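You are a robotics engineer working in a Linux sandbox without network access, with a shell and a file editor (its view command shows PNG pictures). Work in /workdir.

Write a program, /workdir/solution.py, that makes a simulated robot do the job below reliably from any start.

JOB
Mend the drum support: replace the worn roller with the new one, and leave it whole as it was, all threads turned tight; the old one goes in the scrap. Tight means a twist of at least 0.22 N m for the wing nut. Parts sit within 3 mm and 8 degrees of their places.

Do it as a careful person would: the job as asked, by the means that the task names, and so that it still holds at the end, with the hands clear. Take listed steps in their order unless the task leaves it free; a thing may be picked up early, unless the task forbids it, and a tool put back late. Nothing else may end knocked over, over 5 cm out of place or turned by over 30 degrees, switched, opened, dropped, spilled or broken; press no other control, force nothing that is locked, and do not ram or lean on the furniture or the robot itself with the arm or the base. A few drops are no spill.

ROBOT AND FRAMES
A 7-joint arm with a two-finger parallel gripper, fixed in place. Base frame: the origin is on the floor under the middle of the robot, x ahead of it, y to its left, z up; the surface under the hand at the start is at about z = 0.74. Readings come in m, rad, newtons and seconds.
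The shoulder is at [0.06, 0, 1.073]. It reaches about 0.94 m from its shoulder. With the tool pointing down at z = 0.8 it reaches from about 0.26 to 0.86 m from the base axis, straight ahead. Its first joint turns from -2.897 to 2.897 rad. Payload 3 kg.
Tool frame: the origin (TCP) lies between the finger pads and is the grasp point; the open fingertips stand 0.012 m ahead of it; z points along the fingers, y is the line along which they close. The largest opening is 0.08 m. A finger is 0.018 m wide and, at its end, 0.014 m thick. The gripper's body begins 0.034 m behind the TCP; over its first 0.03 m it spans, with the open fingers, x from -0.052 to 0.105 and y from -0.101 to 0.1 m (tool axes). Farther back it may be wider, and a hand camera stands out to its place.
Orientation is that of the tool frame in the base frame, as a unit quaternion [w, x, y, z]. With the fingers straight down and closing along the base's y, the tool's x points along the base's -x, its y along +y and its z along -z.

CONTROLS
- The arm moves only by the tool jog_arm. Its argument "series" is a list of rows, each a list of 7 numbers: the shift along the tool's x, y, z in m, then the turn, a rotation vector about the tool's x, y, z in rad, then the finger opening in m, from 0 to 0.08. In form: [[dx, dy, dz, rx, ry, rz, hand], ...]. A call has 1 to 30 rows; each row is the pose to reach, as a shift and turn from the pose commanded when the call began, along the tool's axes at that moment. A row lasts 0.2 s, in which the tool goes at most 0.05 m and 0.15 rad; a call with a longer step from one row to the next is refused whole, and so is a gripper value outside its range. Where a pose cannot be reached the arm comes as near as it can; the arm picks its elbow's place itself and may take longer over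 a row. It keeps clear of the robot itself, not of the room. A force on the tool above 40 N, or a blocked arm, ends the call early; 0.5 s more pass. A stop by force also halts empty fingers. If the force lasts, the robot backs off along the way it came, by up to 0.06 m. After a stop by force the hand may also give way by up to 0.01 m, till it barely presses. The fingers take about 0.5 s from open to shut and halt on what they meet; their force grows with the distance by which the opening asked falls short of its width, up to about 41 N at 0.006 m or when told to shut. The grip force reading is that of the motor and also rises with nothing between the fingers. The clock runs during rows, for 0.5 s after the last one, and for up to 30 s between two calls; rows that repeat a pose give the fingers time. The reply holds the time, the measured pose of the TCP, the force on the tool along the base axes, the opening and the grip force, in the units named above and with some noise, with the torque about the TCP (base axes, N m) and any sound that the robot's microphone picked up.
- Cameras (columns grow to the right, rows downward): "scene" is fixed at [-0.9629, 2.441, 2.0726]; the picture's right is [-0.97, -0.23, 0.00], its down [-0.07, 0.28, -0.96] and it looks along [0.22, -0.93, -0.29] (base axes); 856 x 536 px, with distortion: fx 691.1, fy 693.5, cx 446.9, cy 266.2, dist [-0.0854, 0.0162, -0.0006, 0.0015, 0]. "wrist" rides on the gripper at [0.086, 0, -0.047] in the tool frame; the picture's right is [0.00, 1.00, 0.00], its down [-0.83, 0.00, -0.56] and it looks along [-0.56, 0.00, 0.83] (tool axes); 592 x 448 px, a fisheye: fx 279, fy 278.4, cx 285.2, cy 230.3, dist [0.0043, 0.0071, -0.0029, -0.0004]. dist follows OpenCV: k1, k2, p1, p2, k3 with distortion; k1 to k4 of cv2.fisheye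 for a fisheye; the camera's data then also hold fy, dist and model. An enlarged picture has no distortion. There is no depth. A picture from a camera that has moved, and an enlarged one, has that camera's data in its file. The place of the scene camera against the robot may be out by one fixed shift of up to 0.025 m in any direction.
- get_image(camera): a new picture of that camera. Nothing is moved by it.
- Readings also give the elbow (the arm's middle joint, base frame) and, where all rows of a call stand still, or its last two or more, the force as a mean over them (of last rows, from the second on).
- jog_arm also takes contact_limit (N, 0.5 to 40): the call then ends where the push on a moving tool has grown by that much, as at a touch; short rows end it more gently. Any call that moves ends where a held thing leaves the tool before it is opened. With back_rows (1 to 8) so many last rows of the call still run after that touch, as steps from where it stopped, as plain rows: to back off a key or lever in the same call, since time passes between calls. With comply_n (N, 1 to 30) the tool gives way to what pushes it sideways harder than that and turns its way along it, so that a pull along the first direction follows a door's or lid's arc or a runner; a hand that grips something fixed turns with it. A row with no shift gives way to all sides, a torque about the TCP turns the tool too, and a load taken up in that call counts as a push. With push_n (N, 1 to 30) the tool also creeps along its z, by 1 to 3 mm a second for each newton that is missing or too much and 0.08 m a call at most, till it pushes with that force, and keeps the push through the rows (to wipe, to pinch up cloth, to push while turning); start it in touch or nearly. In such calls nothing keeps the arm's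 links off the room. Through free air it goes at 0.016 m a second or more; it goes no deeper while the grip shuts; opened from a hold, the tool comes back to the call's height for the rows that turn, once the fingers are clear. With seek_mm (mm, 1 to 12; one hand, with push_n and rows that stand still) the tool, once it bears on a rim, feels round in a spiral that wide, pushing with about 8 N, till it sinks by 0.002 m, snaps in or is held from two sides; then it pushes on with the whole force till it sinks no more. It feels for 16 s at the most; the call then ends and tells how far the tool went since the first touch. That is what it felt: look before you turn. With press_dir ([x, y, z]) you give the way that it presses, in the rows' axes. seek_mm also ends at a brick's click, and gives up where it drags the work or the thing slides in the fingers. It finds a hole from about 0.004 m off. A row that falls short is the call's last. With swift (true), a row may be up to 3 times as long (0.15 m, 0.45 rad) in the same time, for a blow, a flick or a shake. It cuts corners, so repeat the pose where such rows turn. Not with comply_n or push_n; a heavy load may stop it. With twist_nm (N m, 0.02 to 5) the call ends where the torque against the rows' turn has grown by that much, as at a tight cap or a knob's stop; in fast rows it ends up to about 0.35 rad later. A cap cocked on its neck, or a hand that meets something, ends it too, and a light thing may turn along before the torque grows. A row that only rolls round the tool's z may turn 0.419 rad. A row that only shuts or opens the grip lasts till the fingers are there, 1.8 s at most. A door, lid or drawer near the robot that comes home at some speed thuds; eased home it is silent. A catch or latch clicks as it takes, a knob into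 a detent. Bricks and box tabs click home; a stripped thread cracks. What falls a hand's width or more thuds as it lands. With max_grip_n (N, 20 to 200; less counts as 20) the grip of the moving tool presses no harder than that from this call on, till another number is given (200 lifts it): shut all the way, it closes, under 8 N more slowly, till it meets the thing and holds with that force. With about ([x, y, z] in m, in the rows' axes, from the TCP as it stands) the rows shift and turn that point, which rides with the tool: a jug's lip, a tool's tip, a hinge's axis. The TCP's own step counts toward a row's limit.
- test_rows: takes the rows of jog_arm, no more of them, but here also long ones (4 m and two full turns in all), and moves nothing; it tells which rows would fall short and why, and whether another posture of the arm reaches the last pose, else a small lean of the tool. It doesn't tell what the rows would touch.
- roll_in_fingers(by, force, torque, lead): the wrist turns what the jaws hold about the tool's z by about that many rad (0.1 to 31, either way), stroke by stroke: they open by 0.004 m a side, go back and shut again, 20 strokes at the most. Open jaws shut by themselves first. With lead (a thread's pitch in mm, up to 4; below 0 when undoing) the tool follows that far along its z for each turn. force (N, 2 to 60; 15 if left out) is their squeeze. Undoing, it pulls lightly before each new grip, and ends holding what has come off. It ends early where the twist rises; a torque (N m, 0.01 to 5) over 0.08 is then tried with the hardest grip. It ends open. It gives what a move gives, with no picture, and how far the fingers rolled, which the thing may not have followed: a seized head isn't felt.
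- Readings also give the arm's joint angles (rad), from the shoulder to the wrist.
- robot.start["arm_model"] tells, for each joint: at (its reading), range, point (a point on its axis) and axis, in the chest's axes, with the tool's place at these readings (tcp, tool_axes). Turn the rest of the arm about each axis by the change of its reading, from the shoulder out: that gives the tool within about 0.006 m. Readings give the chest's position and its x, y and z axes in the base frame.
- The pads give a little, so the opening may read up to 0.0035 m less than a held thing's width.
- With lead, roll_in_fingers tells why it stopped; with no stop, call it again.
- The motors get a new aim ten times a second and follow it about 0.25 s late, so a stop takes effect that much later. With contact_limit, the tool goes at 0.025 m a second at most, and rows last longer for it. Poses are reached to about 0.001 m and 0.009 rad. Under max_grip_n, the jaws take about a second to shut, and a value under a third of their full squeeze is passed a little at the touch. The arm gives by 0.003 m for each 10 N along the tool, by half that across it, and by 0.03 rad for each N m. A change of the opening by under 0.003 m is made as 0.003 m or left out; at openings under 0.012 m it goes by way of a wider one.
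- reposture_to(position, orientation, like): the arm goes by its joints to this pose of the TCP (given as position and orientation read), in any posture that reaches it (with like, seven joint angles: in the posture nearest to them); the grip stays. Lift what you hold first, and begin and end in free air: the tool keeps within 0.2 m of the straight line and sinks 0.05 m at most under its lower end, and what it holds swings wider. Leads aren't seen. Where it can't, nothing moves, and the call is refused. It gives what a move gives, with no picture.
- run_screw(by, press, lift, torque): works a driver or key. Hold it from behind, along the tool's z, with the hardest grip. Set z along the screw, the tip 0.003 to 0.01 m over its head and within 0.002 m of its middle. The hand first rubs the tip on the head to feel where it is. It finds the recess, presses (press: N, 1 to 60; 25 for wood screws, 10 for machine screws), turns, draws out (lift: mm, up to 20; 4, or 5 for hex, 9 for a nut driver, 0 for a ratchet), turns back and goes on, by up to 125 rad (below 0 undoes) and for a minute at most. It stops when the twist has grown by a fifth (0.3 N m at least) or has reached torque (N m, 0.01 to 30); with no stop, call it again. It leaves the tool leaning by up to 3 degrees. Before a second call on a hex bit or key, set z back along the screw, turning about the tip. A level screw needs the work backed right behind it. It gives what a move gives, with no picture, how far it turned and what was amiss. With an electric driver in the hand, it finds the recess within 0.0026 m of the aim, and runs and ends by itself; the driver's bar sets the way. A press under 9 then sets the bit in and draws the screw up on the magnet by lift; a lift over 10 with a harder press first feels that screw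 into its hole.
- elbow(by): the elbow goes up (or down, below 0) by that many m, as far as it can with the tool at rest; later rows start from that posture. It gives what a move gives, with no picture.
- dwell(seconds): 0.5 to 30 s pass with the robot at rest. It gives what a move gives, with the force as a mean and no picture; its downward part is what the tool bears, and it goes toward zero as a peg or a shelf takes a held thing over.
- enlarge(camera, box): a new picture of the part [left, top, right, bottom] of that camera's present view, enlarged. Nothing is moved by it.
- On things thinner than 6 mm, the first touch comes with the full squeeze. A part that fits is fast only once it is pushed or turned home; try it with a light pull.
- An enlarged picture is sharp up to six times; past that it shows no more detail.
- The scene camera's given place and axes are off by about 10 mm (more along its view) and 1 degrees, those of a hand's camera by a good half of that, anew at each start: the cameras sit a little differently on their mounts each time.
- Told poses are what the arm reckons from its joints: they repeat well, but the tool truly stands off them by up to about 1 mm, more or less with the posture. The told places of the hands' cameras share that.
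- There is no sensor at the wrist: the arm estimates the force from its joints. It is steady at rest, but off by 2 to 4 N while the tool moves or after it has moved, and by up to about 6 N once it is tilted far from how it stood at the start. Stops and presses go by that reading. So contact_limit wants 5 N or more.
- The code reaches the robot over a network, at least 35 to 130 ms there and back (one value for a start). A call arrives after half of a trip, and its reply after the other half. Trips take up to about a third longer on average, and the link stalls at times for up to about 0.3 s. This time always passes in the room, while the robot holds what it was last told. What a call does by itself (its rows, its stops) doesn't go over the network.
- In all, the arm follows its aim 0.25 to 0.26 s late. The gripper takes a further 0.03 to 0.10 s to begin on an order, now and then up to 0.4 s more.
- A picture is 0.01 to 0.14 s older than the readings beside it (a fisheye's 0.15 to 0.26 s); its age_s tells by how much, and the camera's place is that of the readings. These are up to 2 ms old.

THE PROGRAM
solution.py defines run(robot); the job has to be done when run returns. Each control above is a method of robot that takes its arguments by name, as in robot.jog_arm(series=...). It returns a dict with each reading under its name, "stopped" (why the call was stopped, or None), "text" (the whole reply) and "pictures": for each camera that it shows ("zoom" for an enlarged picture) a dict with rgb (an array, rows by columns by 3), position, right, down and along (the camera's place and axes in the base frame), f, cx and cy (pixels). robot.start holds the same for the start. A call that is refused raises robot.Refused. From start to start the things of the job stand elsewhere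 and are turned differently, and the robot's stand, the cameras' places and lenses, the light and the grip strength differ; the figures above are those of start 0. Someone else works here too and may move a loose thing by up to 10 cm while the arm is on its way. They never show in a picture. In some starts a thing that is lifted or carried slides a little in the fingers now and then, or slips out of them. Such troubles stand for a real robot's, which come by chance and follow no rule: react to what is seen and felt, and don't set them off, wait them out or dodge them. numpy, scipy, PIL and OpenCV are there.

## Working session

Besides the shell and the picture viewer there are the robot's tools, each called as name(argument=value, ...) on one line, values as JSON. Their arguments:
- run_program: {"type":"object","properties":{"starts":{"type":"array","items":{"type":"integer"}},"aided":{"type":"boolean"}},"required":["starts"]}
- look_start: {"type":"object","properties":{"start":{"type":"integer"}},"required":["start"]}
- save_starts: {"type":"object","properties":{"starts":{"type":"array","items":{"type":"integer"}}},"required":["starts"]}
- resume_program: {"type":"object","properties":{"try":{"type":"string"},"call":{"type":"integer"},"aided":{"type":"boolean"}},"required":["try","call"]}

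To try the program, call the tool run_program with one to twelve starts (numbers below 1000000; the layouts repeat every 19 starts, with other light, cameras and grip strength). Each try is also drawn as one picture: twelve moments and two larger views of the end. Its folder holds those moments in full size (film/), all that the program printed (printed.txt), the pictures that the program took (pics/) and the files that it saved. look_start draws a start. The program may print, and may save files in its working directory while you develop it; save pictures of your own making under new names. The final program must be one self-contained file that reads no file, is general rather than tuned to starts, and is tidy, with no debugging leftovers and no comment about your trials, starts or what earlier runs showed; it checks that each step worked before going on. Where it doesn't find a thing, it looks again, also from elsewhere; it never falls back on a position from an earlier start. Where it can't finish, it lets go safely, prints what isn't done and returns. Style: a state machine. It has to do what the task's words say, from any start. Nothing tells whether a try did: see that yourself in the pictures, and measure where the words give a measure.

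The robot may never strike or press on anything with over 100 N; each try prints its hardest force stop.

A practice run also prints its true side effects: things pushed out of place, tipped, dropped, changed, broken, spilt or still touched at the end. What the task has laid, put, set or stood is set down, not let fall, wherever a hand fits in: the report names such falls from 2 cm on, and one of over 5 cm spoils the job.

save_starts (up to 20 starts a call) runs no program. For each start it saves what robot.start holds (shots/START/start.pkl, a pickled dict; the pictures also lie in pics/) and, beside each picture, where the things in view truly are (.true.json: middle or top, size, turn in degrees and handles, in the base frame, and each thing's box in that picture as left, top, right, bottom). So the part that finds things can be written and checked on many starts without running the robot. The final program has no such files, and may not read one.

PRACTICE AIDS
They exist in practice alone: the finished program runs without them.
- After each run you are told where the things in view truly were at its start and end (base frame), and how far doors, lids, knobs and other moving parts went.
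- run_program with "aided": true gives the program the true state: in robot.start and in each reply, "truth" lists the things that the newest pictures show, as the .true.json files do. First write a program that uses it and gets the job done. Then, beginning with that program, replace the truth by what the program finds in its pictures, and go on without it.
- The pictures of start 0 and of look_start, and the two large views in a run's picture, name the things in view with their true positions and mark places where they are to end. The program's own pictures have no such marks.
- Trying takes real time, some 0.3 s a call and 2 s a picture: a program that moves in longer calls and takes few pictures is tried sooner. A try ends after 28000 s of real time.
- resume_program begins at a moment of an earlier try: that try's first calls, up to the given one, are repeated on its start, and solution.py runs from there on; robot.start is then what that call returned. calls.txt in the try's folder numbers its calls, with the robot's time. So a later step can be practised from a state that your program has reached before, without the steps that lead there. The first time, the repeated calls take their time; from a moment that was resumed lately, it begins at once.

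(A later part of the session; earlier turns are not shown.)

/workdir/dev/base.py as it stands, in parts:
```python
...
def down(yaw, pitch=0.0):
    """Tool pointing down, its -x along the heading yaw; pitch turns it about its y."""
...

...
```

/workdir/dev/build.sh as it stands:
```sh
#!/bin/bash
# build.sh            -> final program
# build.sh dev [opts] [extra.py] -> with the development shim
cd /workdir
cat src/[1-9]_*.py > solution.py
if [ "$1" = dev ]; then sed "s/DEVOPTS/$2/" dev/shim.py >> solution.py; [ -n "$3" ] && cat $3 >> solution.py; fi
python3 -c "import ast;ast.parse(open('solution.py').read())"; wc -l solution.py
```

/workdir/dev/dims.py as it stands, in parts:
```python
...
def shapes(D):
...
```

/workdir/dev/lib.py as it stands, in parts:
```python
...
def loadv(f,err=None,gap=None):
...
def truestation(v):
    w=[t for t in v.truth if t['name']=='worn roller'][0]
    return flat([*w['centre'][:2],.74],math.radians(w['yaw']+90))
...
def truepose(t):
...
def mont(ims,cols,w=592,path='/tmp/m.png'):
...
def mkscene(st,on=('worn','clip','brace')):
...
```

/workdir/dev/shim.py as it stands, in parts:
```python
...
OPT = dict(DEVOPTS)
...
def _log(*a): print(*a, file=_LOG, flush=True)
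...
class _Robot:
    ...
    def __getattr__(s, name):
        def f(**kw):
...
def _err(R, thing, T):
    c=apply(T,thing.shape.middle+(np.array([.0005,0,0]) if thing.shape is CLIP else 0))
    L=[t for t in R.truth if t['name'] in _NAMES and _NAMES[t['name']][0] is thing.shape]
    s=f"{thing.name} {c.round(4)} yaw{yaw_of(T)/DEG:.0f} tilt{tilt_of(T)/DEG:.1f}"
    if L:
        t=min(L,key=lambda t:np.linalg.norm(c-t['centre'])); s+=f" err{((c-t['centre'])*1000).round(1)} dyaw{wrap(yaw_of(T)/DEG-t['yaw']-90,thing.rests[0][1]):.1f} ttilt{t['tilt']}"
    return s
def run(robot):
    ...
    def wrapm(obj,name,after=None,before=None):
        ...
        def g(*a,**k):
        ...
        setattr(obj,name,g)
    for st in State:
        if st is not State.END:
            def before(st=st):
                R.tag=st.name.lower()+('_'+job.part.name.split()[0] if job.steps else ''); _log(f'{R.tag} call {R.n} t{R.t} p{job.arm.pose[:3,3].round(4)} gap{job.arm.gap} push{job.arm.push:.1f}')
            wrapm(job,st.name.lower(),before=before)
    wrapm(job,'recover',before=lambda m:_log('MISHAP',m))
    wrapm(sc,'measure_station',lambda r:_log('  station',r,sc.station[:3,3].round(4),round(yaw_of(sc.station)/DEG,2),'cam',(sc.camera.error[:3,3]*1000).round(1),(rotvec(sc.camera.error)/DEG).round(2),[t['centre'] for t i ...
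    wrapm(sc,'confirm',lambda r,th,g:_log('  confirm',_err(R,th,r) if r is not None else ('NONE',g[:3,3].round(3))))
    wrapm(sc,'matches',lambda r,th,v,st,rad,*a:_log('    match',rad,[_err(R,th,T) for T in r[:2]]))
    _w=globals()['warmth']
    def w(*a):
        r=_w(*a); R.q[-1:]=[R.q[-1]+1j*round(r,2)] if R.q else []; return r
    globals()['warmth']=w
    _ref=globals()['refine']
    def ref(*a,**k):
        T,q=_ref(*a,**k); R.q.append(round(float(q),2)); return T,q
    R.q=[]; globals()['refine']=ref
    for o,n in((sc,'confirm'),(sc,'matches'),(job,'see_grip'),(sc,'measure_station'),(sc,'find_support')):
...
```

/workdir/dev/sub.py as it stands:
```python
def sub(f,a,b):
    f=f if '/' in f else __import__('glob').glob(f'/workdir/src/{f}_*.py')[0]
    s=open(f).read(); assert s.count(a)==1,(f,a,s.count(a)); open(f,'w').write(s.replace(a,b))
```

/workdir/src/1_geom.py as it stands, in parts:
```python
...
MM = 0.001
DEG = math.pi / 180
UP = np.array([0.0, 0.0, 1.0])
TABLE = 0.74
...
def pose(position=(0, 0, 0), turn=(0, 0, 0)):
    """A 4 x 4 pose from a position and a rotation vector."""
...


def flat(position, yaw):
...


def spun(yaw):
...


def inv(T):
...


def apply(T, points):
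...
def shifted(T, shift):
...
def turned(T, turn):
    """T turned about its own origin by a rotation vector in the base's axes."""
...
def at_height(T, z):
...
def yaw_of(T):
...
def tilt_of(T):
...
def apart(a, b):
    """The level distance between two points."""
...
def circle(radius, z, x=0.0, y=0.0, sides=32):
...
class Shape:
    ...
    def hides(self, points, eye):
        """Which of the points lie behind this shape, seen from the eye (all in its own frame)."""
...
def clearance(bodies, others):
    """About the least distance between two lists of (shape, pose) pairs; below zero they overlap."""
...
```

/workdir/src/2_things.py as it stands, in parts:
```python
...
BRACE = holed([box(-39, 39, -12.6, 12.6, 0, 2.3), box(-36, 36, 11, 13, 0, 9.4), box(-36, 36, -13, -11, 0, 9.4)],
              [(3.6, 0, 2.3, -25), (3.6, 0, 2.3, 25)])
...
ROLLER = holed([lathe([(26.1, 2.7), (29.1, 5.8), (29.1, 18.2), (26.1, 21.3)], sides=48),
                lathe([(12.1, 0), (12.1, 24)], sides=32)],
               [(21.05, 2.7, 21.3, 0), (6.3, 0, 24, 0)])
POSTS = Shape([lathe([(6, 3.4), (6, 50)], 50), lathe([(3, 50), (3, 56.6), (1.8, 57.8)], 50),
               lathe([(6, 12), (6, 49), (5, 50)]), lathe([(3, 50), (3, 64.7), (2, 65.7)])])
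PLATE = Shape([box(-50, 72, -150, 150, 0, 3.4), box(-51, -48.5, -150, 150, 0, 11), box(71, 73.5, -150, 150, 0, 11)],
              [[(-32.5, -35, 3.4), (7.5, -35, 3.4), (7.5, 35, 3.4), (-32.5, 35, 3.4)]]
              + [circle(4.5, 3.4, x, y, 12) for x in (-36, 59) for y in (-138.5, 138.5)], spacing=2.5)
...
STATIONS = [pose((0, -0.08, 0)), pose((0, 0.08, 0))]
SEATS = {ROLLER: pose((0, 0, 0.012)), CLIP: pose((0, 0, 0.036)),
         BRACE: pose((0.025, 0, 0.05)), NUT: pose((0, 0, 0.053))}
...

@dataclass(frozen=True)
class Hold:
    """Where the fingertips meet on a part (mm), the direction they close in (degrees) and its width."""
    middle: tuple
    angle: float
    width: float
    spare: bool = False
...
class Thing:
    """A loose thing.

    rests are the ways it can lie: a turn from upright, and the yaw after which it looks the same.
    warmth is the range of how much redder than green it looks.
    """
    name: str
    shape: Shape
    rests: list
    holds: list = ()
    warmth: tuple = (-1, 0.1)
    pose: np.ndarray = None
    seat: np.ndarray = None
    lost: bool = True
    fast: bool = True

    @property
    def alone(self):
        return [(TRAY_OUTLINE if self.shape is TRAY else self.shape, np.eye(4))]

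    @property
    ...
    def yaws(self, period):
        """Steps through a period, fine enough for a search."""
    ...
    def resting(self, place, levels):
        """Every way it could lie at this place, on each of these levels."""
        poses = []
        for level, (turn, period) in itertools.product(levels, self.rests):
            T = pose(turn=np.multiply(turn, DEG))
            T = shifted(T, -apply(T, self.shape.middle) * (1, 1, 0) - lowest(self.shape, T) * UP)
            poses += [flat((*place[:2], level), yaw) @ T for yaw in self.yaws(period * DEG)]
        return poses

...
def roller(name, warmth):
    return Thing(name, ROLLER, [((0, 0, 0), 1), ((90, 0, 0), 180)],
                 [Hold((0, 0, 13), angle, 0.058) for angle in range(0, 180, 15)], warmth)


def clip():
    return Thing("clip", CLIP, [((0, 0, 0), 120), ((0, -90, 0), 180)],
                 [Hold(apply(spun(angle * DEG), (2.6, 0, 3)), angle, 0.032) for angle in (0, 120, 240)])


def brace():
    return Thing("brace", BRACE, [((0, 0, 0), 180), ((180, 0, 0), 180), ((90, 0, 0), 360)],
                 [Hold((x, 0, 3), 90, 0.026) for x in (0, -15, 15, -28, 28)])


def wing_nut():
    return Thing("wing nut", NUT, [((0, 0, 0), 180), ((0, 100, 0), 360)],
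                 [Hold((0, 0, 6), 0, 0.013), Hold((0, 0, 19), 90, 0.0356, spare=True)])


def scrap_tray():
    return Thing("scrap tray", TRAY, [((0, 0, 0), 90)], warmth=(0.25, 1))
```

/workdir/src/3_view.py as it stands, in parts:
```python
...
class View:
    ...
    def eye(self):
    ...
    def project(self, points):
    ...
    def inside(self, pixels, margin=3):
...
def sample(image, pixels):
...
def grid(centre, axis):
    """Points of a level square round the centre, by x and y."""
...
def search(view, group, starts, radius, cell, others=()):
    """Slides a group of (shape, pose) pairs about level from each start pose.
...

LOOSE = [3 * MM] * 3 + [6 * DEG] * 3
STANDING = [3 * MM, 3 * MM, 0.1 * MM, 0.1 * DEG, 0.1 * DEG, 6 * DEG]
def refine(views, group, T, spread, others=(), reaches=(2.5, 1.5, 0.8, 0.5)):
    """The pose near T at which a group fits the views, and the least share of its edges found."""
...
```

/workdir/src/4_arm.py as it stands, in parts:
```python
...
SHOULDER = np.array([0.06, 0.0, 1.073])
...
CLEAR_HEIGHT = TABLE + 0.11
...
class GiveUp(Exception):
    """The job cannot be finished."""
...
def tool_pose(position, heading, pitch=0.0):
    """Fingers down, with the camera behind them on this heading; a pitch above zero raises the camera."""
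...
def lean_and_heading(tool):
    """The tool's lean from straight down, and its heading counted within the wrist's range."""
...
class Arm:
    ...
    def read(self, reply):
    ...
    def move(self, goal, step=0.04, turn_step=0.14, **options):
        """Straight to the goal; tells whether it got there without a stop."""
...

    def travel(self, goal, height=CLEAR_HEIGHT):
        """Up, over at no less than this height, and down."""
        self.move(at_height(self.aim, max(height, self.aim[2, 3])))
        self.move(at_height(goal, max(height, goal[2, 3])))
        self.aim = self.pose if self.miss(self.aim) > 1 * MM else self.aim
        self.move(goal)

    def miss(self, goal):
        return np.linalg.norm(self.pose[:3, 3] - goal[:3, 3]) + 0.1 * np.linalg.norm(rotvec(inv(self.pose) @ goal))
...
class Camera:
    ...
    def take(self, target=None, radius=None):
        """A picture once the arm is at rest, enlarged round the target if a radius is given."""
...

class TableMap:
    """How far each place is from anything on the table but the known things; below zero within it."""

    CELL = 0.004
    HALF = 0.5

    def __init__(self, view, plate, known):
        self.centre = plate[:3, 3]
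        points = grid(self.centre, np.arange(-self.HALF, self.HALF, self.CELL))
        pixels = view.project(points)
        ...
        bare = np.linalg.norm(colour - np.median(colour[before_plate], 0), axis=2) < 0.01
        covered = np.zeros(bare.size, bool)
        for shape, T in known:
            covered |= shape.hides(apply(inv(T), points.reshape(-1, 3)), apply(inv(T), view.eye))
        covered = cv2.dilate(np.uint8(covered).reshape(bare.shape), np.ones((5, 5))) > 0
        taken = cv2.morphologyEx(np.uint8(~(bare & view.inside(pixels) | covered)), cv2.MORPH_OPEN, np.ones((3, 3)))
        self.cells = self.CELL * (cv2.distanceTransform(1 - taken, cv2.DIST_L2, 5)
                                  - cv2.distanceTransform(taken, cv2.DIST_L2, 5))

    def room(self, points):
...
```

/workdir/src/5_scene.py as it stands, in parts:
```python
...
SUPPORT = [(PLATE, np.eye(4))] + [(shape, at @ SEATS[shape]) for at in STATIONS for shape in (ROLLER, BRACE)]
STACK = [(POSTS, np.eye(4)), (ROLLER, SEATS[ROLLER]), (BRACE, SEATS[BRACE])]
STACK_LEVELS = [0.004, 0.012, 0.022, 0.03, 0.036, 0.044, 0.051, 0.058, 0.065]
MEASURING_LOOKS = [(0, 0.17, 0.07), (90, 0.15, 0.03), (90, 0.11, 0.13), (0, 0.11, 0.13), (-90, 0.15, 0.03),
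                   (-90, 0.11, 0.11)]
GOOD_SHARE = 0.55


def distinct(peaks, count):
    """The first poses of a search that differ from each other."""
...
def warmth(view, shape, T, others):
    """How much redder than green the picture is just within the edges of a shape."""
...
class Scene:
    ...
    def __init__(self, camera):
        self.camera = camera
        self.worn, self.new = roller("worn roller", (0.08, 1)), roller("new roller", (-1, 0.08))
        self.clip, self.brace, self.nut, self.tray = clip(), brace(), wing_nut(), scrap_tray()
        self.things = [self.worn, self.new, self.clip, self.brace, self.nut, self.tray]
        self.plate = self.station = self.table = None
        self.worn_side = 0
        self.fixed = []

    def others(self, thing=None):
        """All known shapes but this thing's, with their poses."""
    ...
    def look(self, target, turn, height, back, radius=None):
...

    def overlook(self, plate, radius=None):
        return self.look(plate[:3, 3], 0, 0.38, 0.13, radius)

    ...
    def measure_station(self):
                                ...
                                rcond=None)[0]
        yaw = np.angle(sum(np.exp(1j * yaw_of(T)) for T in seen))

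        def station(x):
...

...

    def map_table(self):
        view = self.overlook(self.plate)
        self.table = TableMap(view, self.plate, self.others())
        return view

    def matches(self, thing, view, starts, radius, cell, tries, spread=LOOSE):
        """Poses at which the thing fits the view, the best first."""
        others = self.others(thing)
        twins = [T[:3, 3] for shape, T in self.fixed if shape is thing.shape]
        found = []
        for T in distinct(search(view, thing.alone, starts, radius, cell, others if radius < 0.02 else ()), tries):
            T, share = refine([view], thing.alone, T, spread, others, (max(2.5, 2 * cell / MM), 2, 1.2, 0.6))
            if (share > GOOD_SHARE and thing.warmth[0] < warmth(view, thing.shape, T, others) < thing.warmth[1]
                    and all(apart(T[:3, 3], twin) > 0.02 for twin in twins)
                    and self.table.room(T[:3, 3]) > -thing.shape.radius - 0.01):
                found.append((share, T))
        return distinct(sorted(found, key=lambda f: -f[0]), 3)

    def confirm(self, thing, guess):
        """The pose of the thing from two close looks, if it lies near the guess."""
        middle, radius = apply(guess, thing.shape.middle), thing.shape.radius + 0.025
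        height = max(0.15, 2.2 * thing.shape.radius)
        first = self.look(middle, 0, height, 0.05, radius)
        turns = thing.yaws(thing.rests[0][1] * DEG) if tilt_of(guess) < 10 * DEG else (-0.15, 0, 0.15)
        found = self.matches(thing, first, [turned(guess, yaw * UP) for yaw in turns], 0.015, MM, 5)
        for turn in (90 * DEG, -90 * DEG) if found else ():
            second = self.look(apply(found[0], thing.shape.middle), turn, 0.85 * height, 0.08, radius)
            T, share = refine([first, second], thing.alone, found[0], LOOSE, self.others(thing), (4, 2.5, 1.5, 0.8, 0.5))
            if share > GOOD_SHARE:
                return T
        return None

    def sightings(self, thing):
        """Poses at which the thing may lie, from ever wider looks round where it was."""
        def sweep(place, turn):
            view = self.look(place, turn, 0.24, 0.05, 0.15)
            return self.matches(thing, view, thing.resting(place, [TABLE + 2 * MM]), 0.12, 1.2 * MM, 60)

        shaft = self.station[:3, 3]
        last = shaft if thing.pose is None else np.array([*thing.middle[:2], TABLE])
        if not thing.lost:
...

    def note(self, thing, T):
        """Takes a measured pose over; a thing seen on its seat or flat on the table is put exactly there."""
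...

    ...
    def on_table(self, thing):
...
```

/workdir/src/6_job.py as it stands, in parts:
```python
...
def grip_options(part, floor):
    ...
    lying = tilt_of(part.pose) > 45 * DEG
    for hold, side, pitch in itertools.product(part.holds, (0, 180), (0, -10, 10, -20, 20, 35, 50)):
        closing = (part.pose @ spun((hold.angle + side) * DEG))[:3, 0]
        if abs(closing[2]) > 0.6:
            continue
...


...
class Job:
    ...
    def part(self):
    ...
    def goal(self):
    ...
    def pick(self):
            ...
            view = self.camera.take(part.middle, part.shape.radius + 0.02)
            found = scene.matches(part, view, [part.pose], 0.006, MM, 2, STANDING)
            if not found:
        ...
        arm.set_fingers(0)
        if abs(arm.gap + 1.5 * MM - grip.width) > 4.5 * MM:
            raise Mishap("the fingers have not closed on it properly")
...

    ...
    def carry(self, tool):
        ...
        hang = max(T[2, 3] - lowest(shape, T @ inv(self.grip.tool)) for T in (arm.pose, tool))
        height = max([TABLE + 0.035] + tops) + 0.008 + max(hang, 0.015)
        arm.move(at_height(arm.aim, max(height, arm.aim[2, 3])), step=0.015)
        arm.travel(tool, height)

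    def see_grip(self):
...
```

```bash
cd /workdir && python3 - <<'E'
import glob,re,collections
import numpy as np
for d in sorted(glob.glob('runs/01[457]_*')):
    L=open(d+'/trace.txt').read().split('\n'); W=collections.defaultdict(list); Q=collections.defaultdict(list)
    for a,b in zip(L,L[1:]):
        m=re.match(r"\s+match (\S+) \['(\w+)",a)
        if m and b.strip().startswith('q'):
            q=[complex(x) for x in eval(b.strip()[2:])]; x=max(q,key=lambda z:z.real); W[m.group(2)].append(x.imag)
        m=re.match(r"\s+confirm (\w+)",a)
        if m and b.strip().startswith('q'): Q[m.group(1)]+=eval(b.strip()[2:])
    print(d[5:].ljust(12),' '.join(f"{k}:{min(W[k]):.2f}..{max(W[k]):.2f}" for k in('worn','new','scrap','wing','brace','clip') if W[k]),'| q',' '.join(f"{min(v):.2f}" for k,v in sorted(Q.items())))
E
```

```text
014_start2   worn:0.14..0.14 new:0.00..0.03 scrap:0.00..0.45 wing:-0.06..-0.02 brace:-0.03..-0.02 clip:0.00..0.00 | q 0.77 0.76 0.79 0.81 0.84 0.89
015_start1   worn:0.17..0.18 new:0.02..0.03 scrap:0.44..0.49 wing:-0.01..0.02 brace:0.01..0.01 clip:0.01..0.02 | q 0.85 0.83 0.77 0.53 0.84 0.81
015_start12  worn:0.15..0.16 new:0.00..0.02 scrap:0.38..0.47 wing:-0.01..0.00 brace:-0.01..-0.01 clip:0.01..0.01 | q 0.85 0.85 0.83 0.66 0.84 0.87
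015_start13  worn:0.15..0.16 new:0.01..0.01 scrap:0.42..0.46 wing:-0.01..0.00 brace:-0.01..-0.01 clip:0.01..0.01 | q 0.83 0.83 0.81 0.64 0.83 0.86
015_start4   worn:0.14..0.15 new:0.00..0.01 scrap:0.39..0.47 wing:-0.02..-0.01 brace:-0.01..-0.01 clip:0.00..0.01 | q 0.83 0.79 0.81 0.66 0.78 0.83
015_start5   worn:0.18..0.19 new:0.03..0.04 scrap:0.37..0.49 wing:0.01..0.03 brace:0.02..0.02 clip:0.03..0.03 | q 0.81 0.80 0.75 0.55 0.80 0.84
015_start9   worn:0.15..0.16 new:0.00..0.01 scrap:0.41..0.47 wing:-0.02..0.00 brace:-0.02..-0.01 clip:0.00..0.00 | q 0.78 0.90 0.78 0.53 0.85 0.87
017_start13  worn:0.15..0.16 new:0.00..0.01 scrap:0.42..0.46 wing:-0.02..0.00 brace:-0.01..-0.01 clip:0.01..0.01 | q 0.81 0.87 0.86 0.62 0.83 0.85
017_start19  worn:0.15..0.16 new:0.00..0.01 scrap:-0.01..0.45 wing:-0.01..0.00 brace:-0.01..-0.01 clip:0.00..0.00 | q 0.82 0.79 0.80 0.65 0.83 0.79
017_start22  worn:0.16..0.17 new:0.02..0.03 scrap:0.40..0.46 wing:-0.01..0.01 brace:0.00..0.00 clip:0.00..0.02 | q 0.79 0.83 0.83 0.70 0.84 0.87
017_start25  worn:0.15..0.16 new:0.00..0.01 scrap:0.40..0.47 wing:-0.01..0.00 brace:-0.01..0.00 clip:0.01..0.01 | q 0.83 0.84 0.84 0.71 0.87 0.87
017_start26   | q 
017_start27  worn:0.12..0.13 new:-0.01..-0.01 scrap:-0.02..0.41 wing:-0.04..-0.03 brace:-0.04..-0.04 clip:-0.01..-0.01 | q 0.65 0.81 0.75 0.53 0.85 0.83
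017_start29  worn:0.16..0.17 new:0.02..0.02 scrap:0.01..0.45 wing:0.00..0.01 brace:0.00..0.00 clip:0.02..0.02 | q 0.82 0.75 0.84 0.59 0.84 0.86
017_start30  worn:0.12..0.12 new:-0.02..-0.02 scrap:0.35..0.39 wing:-0.04..-0.03 brace:-0.04..-0.04 clip:-0.02..-0.02 | q 0.86 0.88 0.87 0.77 0.84 0.60
017_start33  worn:0.14..0.15 new:-0.01..0.00 scrap:0.39..0.43 wing:-0.02..-0.02 brace:-0.02..-0.02 clip:0.00..0.00 | q 0.83 0.81 0.78 0.59 0.82 0.87
017_start34  worn:0.16..0.17 new:0.02..0.02 scrap:0.44..0.46 wing:-0.01..0.01 brace:0.00..0.00 clip:0.00..0.02 | q 0.82 0.76 0.79 0.60 0.84 0.86
017_start35   | q 
017_start36  new:0.03..0.04 scrap:0.40..0.47 wing:-0.03..0.04 | q 0.77 0.65 0.79
```

```bash
cd /workdir && python3 - <<'E'
exec(open('dev/lib.py').read())
ims=[]
for d in ['014_start2','015_start5','017_start36','017_start27','017_start30','017_start33']:
    d='runs/'+d; fs=sorted(glob.glob(d+'/*next_step*.pkl'))
    tr=open(d+'/trace.txt').read(); m=re.search(r'station \w+ \[([^\]]*)\] (\S+).*\[\[(.*?)\]\]',tr)
    w=eval(m.group(3)); yaw=45*round(float(m.group(2))/45)*DEG; st=flat((w[0],w[1],.74),yaw); sc=mkscene(st,('worn','clip','brace','nut'))
    v=loadv(fs[0]); known=sc.others()+[truepose(t) for t in v.truth if t['name'] in('scrap tray','roller')]
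    tm=TableMap(v,sc.plate,known)
    pts=grid(tm.centre,np.arange(-.5,.5,.002)); im=sample(v.rgb,v.project(pts))[...,::-1].copy(); r=tm.room(pts)
    im[r<0]=im[r<0]*.5+(0,0,127); im[abs(r-.07)<.002]=(255,255,0)
    for p in re.findall(r'release_\w+ call \d+ t\S+ p\[([^\]]*)\]',tr)[:3]:
        p=np.array(p.split(),float); c=((p-tm.centre+.5)/.002).astype(int); cv2.circle(im,(int(c[1]),int(c[0])),6,(0,255,255),2)
    ims.append(im)
mont(ims,3,480)
E
```

```text
(no output)
```

View /tmp/m.png

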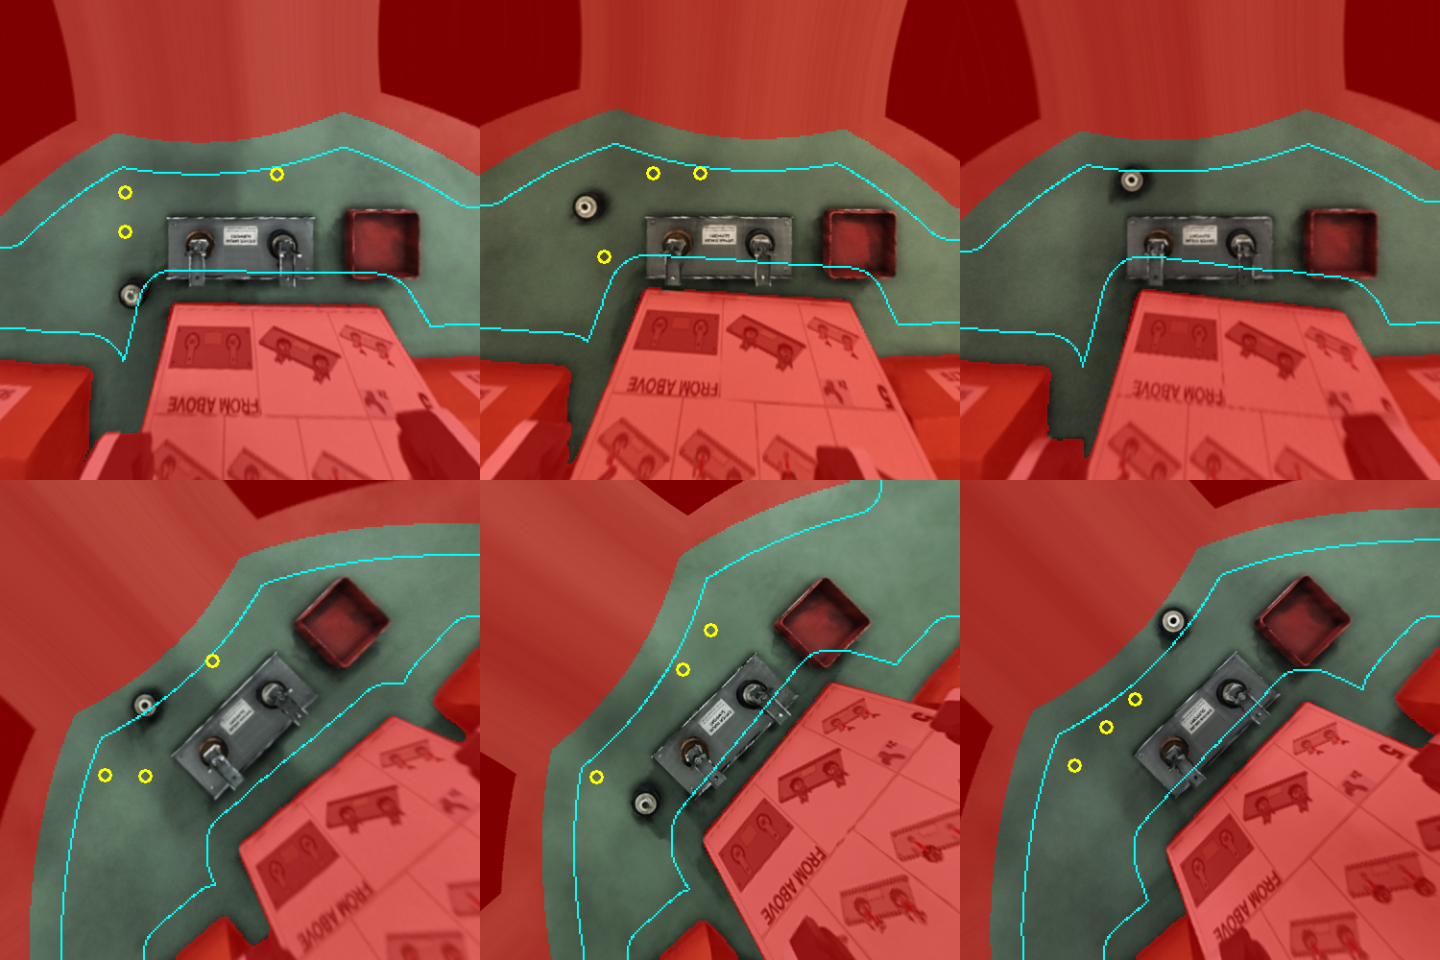

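```bash
cd /workdir && cat > dev/c1.py <<'E'
exec(open('dev/lib.py').read())
def change(before, after, points):
    details=[]
    for view in (before, after):
        picture=np.log(sample(view.smooth, view.project(points)))
        details.append(picture-cv2.GaussianBlur(picture,(0,0),5))
    around=np.ones((3,3))
    diff=sum(np.maximum(0,np.maximum(a-cv2.dilate(b,around),cv2.erode(b,around)-a)) for a,b in (details,details[::-1])).max(2)
    return cv2.GaussianBlur(diff,(0,0),3)
ims=[]
for d,i,j in (('017_start36',14,19),('017_start33',8,26),('017_start27',8,26)):
    fs=sorted(glob.glob(f'runs/{d}/*.pkl')); a,b=loadv(fs[i]),loadv(fs[j]); print(fs[i],fs[j],a.rgb.shape,b.rgb.shape,(a.eye-b.eye).round(4))
    c=[t for t in a.truth if t['name']=='worn roller'][0]['centre']; pts=grid(np.array([c[0],c[1],.74]),np.arange(-.3,.3,.002))
    D=change(a,b,pts); pk=np.argwhere((D==cv2.dilate(D,np.ones((25,25))))); pk=sorted(pk,key=lambda p:-D[tuple(p)])[:8]
    print([(round(float(D[tuple(p)]),3),pts[tuple(p)][:2].round(2).tolist()) for p in pk])
    ims+=[sample(b.rgb,b.project(pts))[...,::-1],cv2.applyColorMap(np.uint8((D*3000).clip(0,255)),cv2.COLORMAP_JET)]
mont(ims[::2]+ims[1::2],3,380)
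E
python3 dev/c1.py
```

```text
runs/017_start36/015_next_step_wing.pkl runs/017_start36/020_check_wing.pkl (448, 592, 3) (448, 592, 3) [-0.0005 -0.0001 -0.0005]
[(0.352, [0.64, -0.11]), (0.244, [0.67, -0.02]), (0.16, [0.74, 0.07]), (0.123, [0.96, -0.27]), (0.112, [0.74, -0.01]), (0.107, [0.67, -0.06]), (0.097, [0.73, 0.16]), (0.093, [0.68, 0.14])]
runs/017_start33/009_measure_wing.pkl runs/017_start33/027_next_step_clip.pkl (448, 592, 3) (448, 592, 3) [-0.001  -0.0002 -0.0009]
[(0.462, [0.93, 0.69]), (0.357, [0.67, 0.48]), (0.291, [0.66, 0.45]), (0.251, [0.54, 0.37]), (0.191, [0.57, 0.31]), (0.126, [0.61, 0.4]), (0.087, [0.52, 0.66]), (0.079, [0.52, 0.59])]
runs/017_start27/009_measure_wing.pkl runs/017_start27/027_check_brace.pkl (448, 592, 3) (592, 592, 3) [-0.0188  0.0181  0.2233]
[(0.41, [0.64, 0.47]), (0.402, [0.54, 0.3]), (0.366, [0.52, 0.55]), (0.331, [0.55, 0.65]), (0.3, [0.42, 0.44]), (0.291, [0.33, 0.65]), (0.277, [0.9, 0.53]), (0.27, [0.66, 0.44])]
```

View /tmp/m.png

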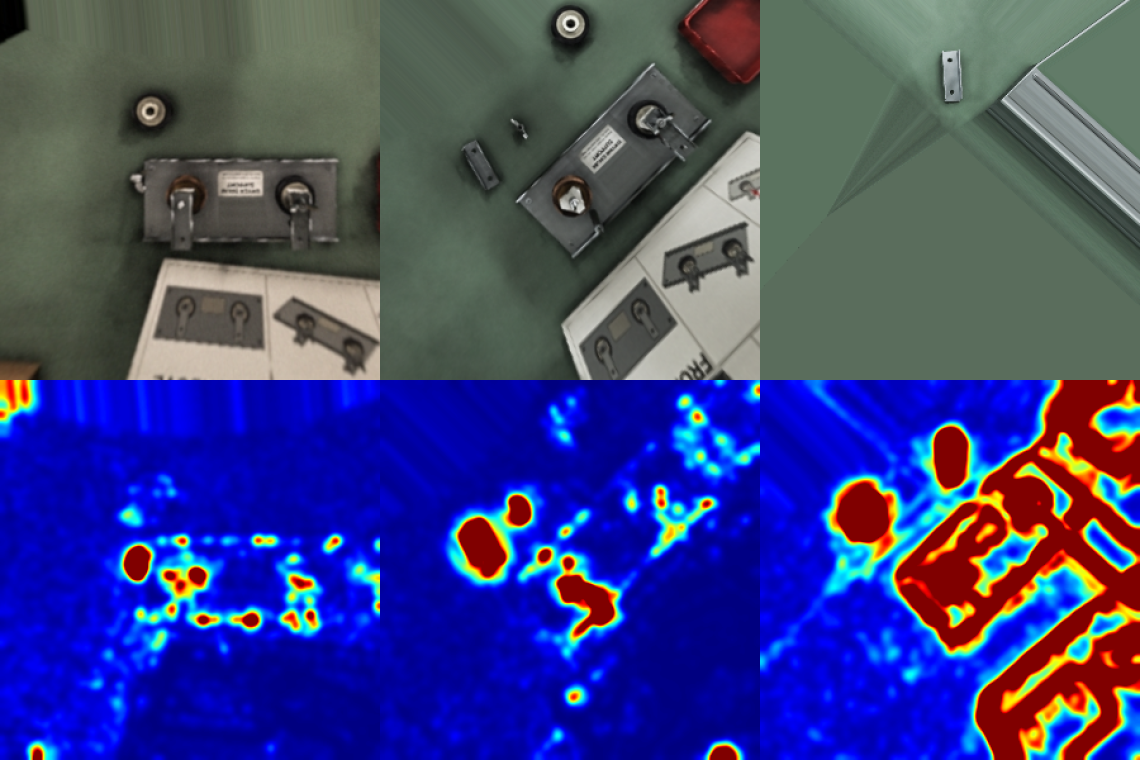

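```bash
cd /workdir && python3 - <<'E'
exec(open('dev/sub.py').read())
# ---- table map and changes
sub('4','''class TableMap:
''','''def covered(view, points, shapes):
    """Which points of a grid lie behind or just beside the shapes."""
    hidden = np.any([shape.hides(apply(inv(T), points.reshape(-1, 3)), apply(inv(T), view.eye))
                     for shape, T in shapes], axis=0)
    return cv2.dilate(np.uint8(hidden).reshape(points.shape[:2]), np.ones((5, 5))) > 0


def changes(before, after, centre, known):
    """(strength, place) of the spots in which two views from one place differ, apart from known shapes."""
    points = grid(centre, np.arange(-0.5, 0.5, 0.002))
    pictures = [np.log(sample(view.smooth, view.project(points))) for view in (before, after)]
    details = [picture - cv2.GaussianBlur(picture, (0, 0), 5) for picture in pictures]
    around = np.ones((3, 3))
    change = sum(np.maximum(0, np.maximum(a - cv2.dilate(b, around), cv2.erode(b, around) - a))
                 for a, b in (details, details[::-1])).max(2)
    change *= after.inside(after.project(points), 10) & ~covered(after, points, known + before.fingers + after.fingers)
    change = cv2.GaussianBlur(change, (0, 0), 3)
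    peaks = (change == cv2.dilate(change, np.ones((31, 31)))) & (change > 0.08)
    return list(zip(change[peaks], points[peaks]))


class TableMap:
''')
sub('4','''        covered = np.zeros(bare.size, bool)
        for shape, T in known:
            covered |= shape.hides(apply(inv(T), points.reshape(-1, 3)), apply(inv(T), view.eye))
        covered = cv2.dilate(np.uint8(covered).reshape(bare.shape), np.ones((5, 5))) > 0
        taken = cv2.morphologyEx(np.uint8(~(bare & view.inside(pixels) | covered)), cv2.MORPH_OPEN, np.ones((3, 3)))
''','''        taken = ~(bare & view.inside(pixels) | covered(view, points, known))
        taken = cv2.morphologyEx(np.uint8(taken), cv2.MORPH_OPEN, np.ones((3, 3)))
''')
sub('4','''    def travel(self, goal, height=CLEAR_HEIGHT):
        """Up, over at no less than this height, and down."""
        self.move(at_height(self.aim, max(height, self.aim[2, 3])))
        self.move(at_height(goal, max(height, goal[2, 3])))
        self.aim = self.pose if self.miss(self.aim) > 1 * MM else self.aim
        self.move(goal)
''','''    def travel(self, goal, height=CLEAR_HEIGHT):
        """Up, over at no less than this height, and down; slowly with something in the fingers."""
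        step = 0.015 if self.holding else 0.04
        self.move(at_height(self.aim, max(height, self.aim[2, 3])), step)
        self.move(at_height(goal, max(height, goal[2, 3])), step)
        self.aim = self.pose if self.miss(self.aim) > 1 * MM else self.aim
        self.move(goal, step)
''')
sub('6','''        height = max([TABLE + 0.035] + tops) + 0.008 + max(hang, 0.015)
        arm.move(at_height(arm.aim, max(height, arm.aim[2, 3])), step=0.015)
        arm.travel(tool, height)
''','''        arm.travel(tool, max([TABLE + 0.035] + tops) + 0.008 + max(hang, 0.015))
''')
s=open('src/5_scene.py').read()
a=s.index('    def overlook('); b=s.index('        yaw = np.angle(')
s=s[:a]+'''    def overlook(self, plate):
        return self.look(plate[:3, 3], 0, 0.38, 0.23)

    def find_support(self, heading):
        """Looks for the support on this heading, and for the side on which its roller is worn."""
        way = spun(heading)[:3, 0]
        self.camera.arm.travel(tool_pose(0.55 * way + 1.08 * UP, heading, -0.3))
        turns = [spun(yaw * DEG) for yaw in range(0, 360, 3)]
        starts = [shifted(T, 0.6 * way + TABLE * UP) for T in turns]
        for guess in distinct(search(self.camera.take(), SUPPORT, starts, 0.42, 0.005), 3):
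            view = self.look(guess[:3, 3], 0, 0.36, 0.12)
            for T in distinct(search(view, SUPPORT, [shifted(T, guess[:3, 3]) for T in turns], 0.2, 0.003), 1):
                view = self.camera.take(T[:3, 3], 0.18)
                T, share = refine([view], SUPPORT, T, ROUGH, (), (8, 6, 4, 2, 1))
                braces = [(BRACE, T @ at @ SEATS[BRACE]) for at in STATIONS]
                warm = [warmth(view, ROLLER, T @ at @ SEATS[ROLLER], braces) for at in STATIONS]
                if share > FAIR_SHARE and abs(warm[0] - warm[1]) > 0.04:
                    self.worn_side, self.neutral = int(np.argmax(warm)), min(warm)
                    self.station = flat(at_height(T, TABLE)[:3, 3], yaw_of(T)) @ STATIONS[self.worn_side]
                    return True
        return False

    def measure_station(self):
        """Measures the worn roller's station and the camera's mounting together, from several sides."""
        middle = np.array([0.015, 0, 0.05])
        rough = np.array([*apply(self.station, middle)[:2], 0, 0, 0])
        views, seen = [], []
        rows, values = [np.hstack([np.zeros((3, 2)), np.diag([0.3, 0.3, 0.1])])], [np.zeros(3)]
        for turn, height, back in MEASURING_LOOKS:
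            target = np.array([*rough[:2], TABLE + middle[2]])
            view = self.look(target, turn * DEG, height, back, 0.065)
            starts = [flat(target - view.told[:3, :3] @ rough[2:] + rise * UP, yaw_of(self.station) + yaw * DEG)
                      @ pose(-middle) for rise in (0, -0.008, 0.008, -0.018, 0.018) for yaw in (-3, 0, 3)]
            fits = [refine([view], STACK, T, ROUGH, (), (4, 2.5, 1.5, 0.8))
                    for T in distinct(search(view, STACK, starts, 0.03, MM), 4)]
            T, share = max(fits, key=lambda f: f[1], default=(None, 0))
            if share > GOOD_SHARE:
                views.append(view)
                seen.append(T)
                rows.append(np.hstack([np.eye(3)[:, :2], -view.told[:3, :3]]))
                values.append(apply(T, middle) - target[2] * UP)
                rough = np.linalg.lstsq(np.vstack(rows), np.concatenate(values), rcond=None)[0]
        if len(views) < 4:
            return False
'''+s[b:]
a=s.index('    def map_table('); b=s.index('    def note(')
s=s[:a]+'''    def map_table(self):
        view = self.overlook(self.plate)
        self.table = TableMap(view, self.plate, self.others())
        self.first_view = self.first_view or view
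        return view

    def plausible(self, thing, view, T):
        """Whether the thing's colour is right, and the place is not that of something else."""
        others = self.others(thing)
        solid = [(shape, where) for shape, where in others if shape not in (POSTS, PLATE)]
        return (thing.warmth[0] < warmth(view, thing.shape, T, others) - self.neutral < thing.warmth[1]
                and self.table.room(T[:3, 3]) > -thing.shape.radius - 0.01
                and all(apart(T[:3, 3], where[:3, 3]) > 0.02 for shape, where in solid if shape is thing.shape)
                and clearance([(thing.shape, T)], solid) > -4 * MM)

    def matches(self, thing, view, starts, radius, cell, tries, spread=LOOSE, least=FAIR_SHARE):
        """Poses at which the thing fits the view, the best first."""
        others = self.others(thing)
        found = []
        for T in distinct(search(view, thing.alone, starts, radius, cell, others if radius < 0.02 else ()), tries):
            T, share = refine([view], thing.alone, T, spread, others, (max(2.5, 2 * cell / MM), 2, 1.2, 0.6))
            if share > least and self.plausible(thing, view, T):
                found.append((share, T))
        return distinct(sorted(found, key=lambda f: -f[0]), 2)

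    def confirm(self, thing, guess):
        """The share of the thing's edges found in two close looks near the guess, and its pose."""
        middle, radius = apply(guess, thing.shape.middle), thing.shape.radius + 0.025
        height = max(0.15, 2.2 * thing.shape.radius)
        first = self.look(middle, 0, height, 0.05, radius)
        turns = thing.yaws(thing.rests[0][1] * DEG) if tilt_of(guess) < 10 * DEG else (-0.15, 0, 0.15)
        found = self.matches(thing, first, [turned(guess, yaw * UP) for yaw in turns], 0.015, MM, 5)
        best, most = None, 0
        for turn in (90 * DEG, -90 * DEG) if found else ():
            second = self.look(apply(found[0], thing.shape.middle), turn, 0.85 * height, 0.08, radius)
            T, share = refine([first, second], thing.alone, found[0], LOOSE, self.others(thing), (4, 2.5, 1.5, 0.8, 0.5))
            if share > most:
                best, most = T, share
            if most > thing.sure:
                break
        return most, best

    def look_round(self, thing, place, reach, turn=0.0):
        """Poses at which the thing may lie within reach of a place, on the table or on the shaft."""
        view = self.look(place, turn, 0.13 + reach, 0.04, reach + thing.shape.radius + 0.01)
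        levels = STACK_LEVELS if apart(place, self.station[:3, 3]) < 0.06 else [0.002]
        return self.matches(thing, view, thing.resting(place, np.add(levels, TABLE)), reach, MM, 40)

    def sightings(self, thing):
        """Poses at which the thing may lie: where it was, where the table has changed, or anywhere."""
        if not thing.lost:
            yield thing.pose
        thing.lost = True
        view = self.map_table()
        last = self.station[:3, 3] if thing.pose is None else np.array([*thing.middle[:2], TABLE])
        loose = [(other.shape, other.pose) for other in self.things if not (other.lost or other is self.tray)]
        spots = changes(self.first_view, view, self.plate[:3, 3], loose)
        spots.sort(key=lambda spot: -spot[0] / (0.15 + apart(spot[1], last)))
        for place in [place for _, place in spots if self.table.room(place) > -0.04][:6]:
            yield from self.look_round(thing, place, 0.045)
        yield from self.matches(thing, view, thing.resting(self.plate[:3, 3], [TABLE]), 0.45, 3 * MM, 40)
        for turn in (0, 90 * DEG, -90 * DEG):
            yield from self.look_round(thing, last, 0.06, turn)
        places = grid(last, np.arange(-2, 3) * 0.16).reshape(-1, 3)
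        for place in sorted(places, key=lambda place: apart(place, last)):
            if self.table.room(place) > -0.02 and 0.25 < apart(place, SHOULDER) < 0.9:
                yield from self.look_round(thing, place, 0.1, 70 * DEG)

    def locate(self, thing):
        """Finds the thing: at the first sure sighting, or else at the best of all."""
        best, most = None, FAIR_SHARE
        for guess in self.sightings(thing):
            share, T = self.confirm(thing, guess)
            if share > most:
                best, most = T, share
            if most > thing.sure:
                break
        if best is None:
            raise GiveUp(f"the {thing.name} cannot be found")
        searched = thing.lost
        self.note(thing, best)
        if searched:
            self.map_table()

'''+s[b:]
s=s.replace('''GOOD_SHARE = 0.55
''','')
s=s.replace('''        self.plate = self.station = self.table = None
        self.worn_side = 0
''','''        self.plate = self.station = self.table = self.first_view = None
        self.worn_side, self.neutral = 0, 0.0
''')
s=s.replace('roller("worn roller", (0.08, 1)), roller("new roller", (-1, 0.08))','roller("worn roller", (0.07, 1)), roller("new roller", (-1, 0.07))')
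s=s.replace('STACK_LEVELS = [0.004,','STACK_LEVELS = [0.003,')
open('src/5_scene.py','w').write(s)
sub('3','''LOOSE = [''','''ROUGH = [8 * MM] * 3 + [4 * DEG] * 3
LOOSE = [''')
sub('2','''@dataclass(frozen=True)
class Hold:
    """Where the fingertips meet on a part (mm), the direction they close in (degrees) and its width."""
    middle: tuple
    angle: float
''','''FAIR_SHARE = 0.42
GOOD_SHARE = 0.55


def level(degrees):
    return spun(degrees * DEG)[:3, 0]


@dataclass(frozen=True)
class Hold:
    """Where the fingertips meet on a part (mm), the direction they close in and its width there.

    A spare hold serves only to move the part to where it can be taken properly.
    """
    middle: tuple
    closing: tuple
''')
sub('2','''    warmth is the range of how much redder than green it looks.
''','''    warmth is the range of how much redder than green it looks.
    sure is the share of its edges that, once found, leaves no doubt.
''')
sub('2','''    warmth: tuple = (-1, 0.1)
''','''    warmth: tuple = (-1, 0.1)
    sure: float = GOOD_SHARE
''')
sub('2','warmth=(0.25, 1))','warmth=(0.25, 1), sure=FAIR_SHARE)')
sub('2','[Hold((0, 0, 13), angle, 0.058)','[Hold((0, 0, 13), level(angle), 0.058)')
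sub('2','Hold(apply(spun(angle * DEG), (2.6, 0, 3)), angle, 0.032)','Hold(2.6 * level(angle) + 3 * UP, level(angle), 0.032)')
sub('2','Hold((x, 0, 3), 90, 0.026)','Hold((x, 0, 3), (0, 1, 0), 0.026)')
sub('2','''[Hold((0, 0, 6), 0, 0.013), Hold((0, 0, 19), 90, 0.0356, spare=True)])''','''[Hold((0, 0, 6), (1, 0, 0), 0.013), Hold((0, 0, 19), (0, 1, 0), 0.0356, spare=True),
                  Hold((0, 0, 9), UP, 0.02, spare=True)]
                 + [Hold((0, side * 6, 12), (0, side * 0.77, 0.64), 0.03, spare=True) for side in (-1, 1)])''')
sub('2','''for level, (turn, period) in itertools.product(levels, self.rests):''','''for height, (turn, period) in itertools.product(levels, self.rests):''')
sub('2','flat((*place[:2], level), yaw)','flat((*place[:2], height), yaw)')
sub('6','''itertools.product(part.holds, (0, 180), (0, -10, 10, -20, 20, 35, 50)):
        closing = (part.pose @ spun((hold.angle + side) * DEG))[:3, 0]
''','''itertools.product(part.holds, (1, -1), (0, -10, 10, -20, 20, 35, 50)):
        closing = side * part.pose[:3, :3] @ hold.closing
''')
sub('6','''        if abs(arm.gap + 1.5 * MM - grip.width) > 4.5 * MM:''','''        if arm.gap < 0.005 or grip.regular and abs(arm.gap + 1.5 * MM - grip.width) > 4.5 * MM:''')
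sub('6','''found = scene.matches(part, view, [part.pose], 0.006, MM, 2, STANDING)''','''least = GOOD_SHARE if scene.on_table(part) else 0.35
            found = scene.matches(part, view, [part.pose], 0.006, MM, 2, STANDING, least)''')
s=open('dev/shim.py').read()
s=s.replace("_err(R,th,r) if r is not None else ('NONE',g[:3,3].round(3))","_err(R,th,r[1]) if r[1] is not None else ('NONE',g[:3,3].round(3))")
s=s.replace("    _w=globals()['warmth']","""    wrapm(sc,'look_round',before=lambda th,p,r,*a:_log('   round',p[:2].round(3),r))
    wrapm(job,'pick',lambda r:_log('  held',job.grip.width,job.grip.regular,'pitch',round(lean_and_heading(job.arm.aim)[0]@job.arm.aim[:3,1]/DEG),'level',round(job.grip.level_pitch/DEG),'gap',job.arm.gap))
    _w=globals()['warmth']""")
s=s.replace("""s+=f" err{""","""s+=f" e{""")
open('dev/shim.py','w').write(s)
E
cat > dev/inj_drop.py <<'E'
def INJECT(job,R,wrapm):
    rng=np.random.default_rng(int(abs(R.start['position'][0])*1e4)+OPT.get('seed',0)); count={}; flag=[False]; N=OPT.get('drops',{})
    def before(tool):
        key=(job.part.name,job.goal)
        if job.grip.regular and count.get(key,0)<N.get(job.part.name.split()[0],0): flag[0]=key
    wrapm(job,'carry',before=before,after=lambda r,t:flag.__setitem__(0,False))
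    real=R.__getattr__('jog_arm')
    def jog(**kw):
        rows=kw['series']
        if flag[0] and math.hypot(*rows[-1][:2])>.06:
            count[flag[0]]=count.get(flag[0],0)+1; flag[0]=False; job.tries=job.mishaps=0
            k=int(rng.integers(1,len(rows)-1)); rows=[r[:6]+[min(.08,job.arm.gap+.012) if i>=k else 0] for i,r in enumerate(rows[:k+2])]
            real(series=rows); rep=real(series=[[0]*7]); _log('INJECTED DROP at',rep['position']); return dict(rep,stopped='the held thing left the tool')
        return real(**kw)
    R.jog_arm=jog
E
dev/build.sh dev "drops=dict(wing=2)" dev/inj_drop.py
```

```text
1543 solution.py
```

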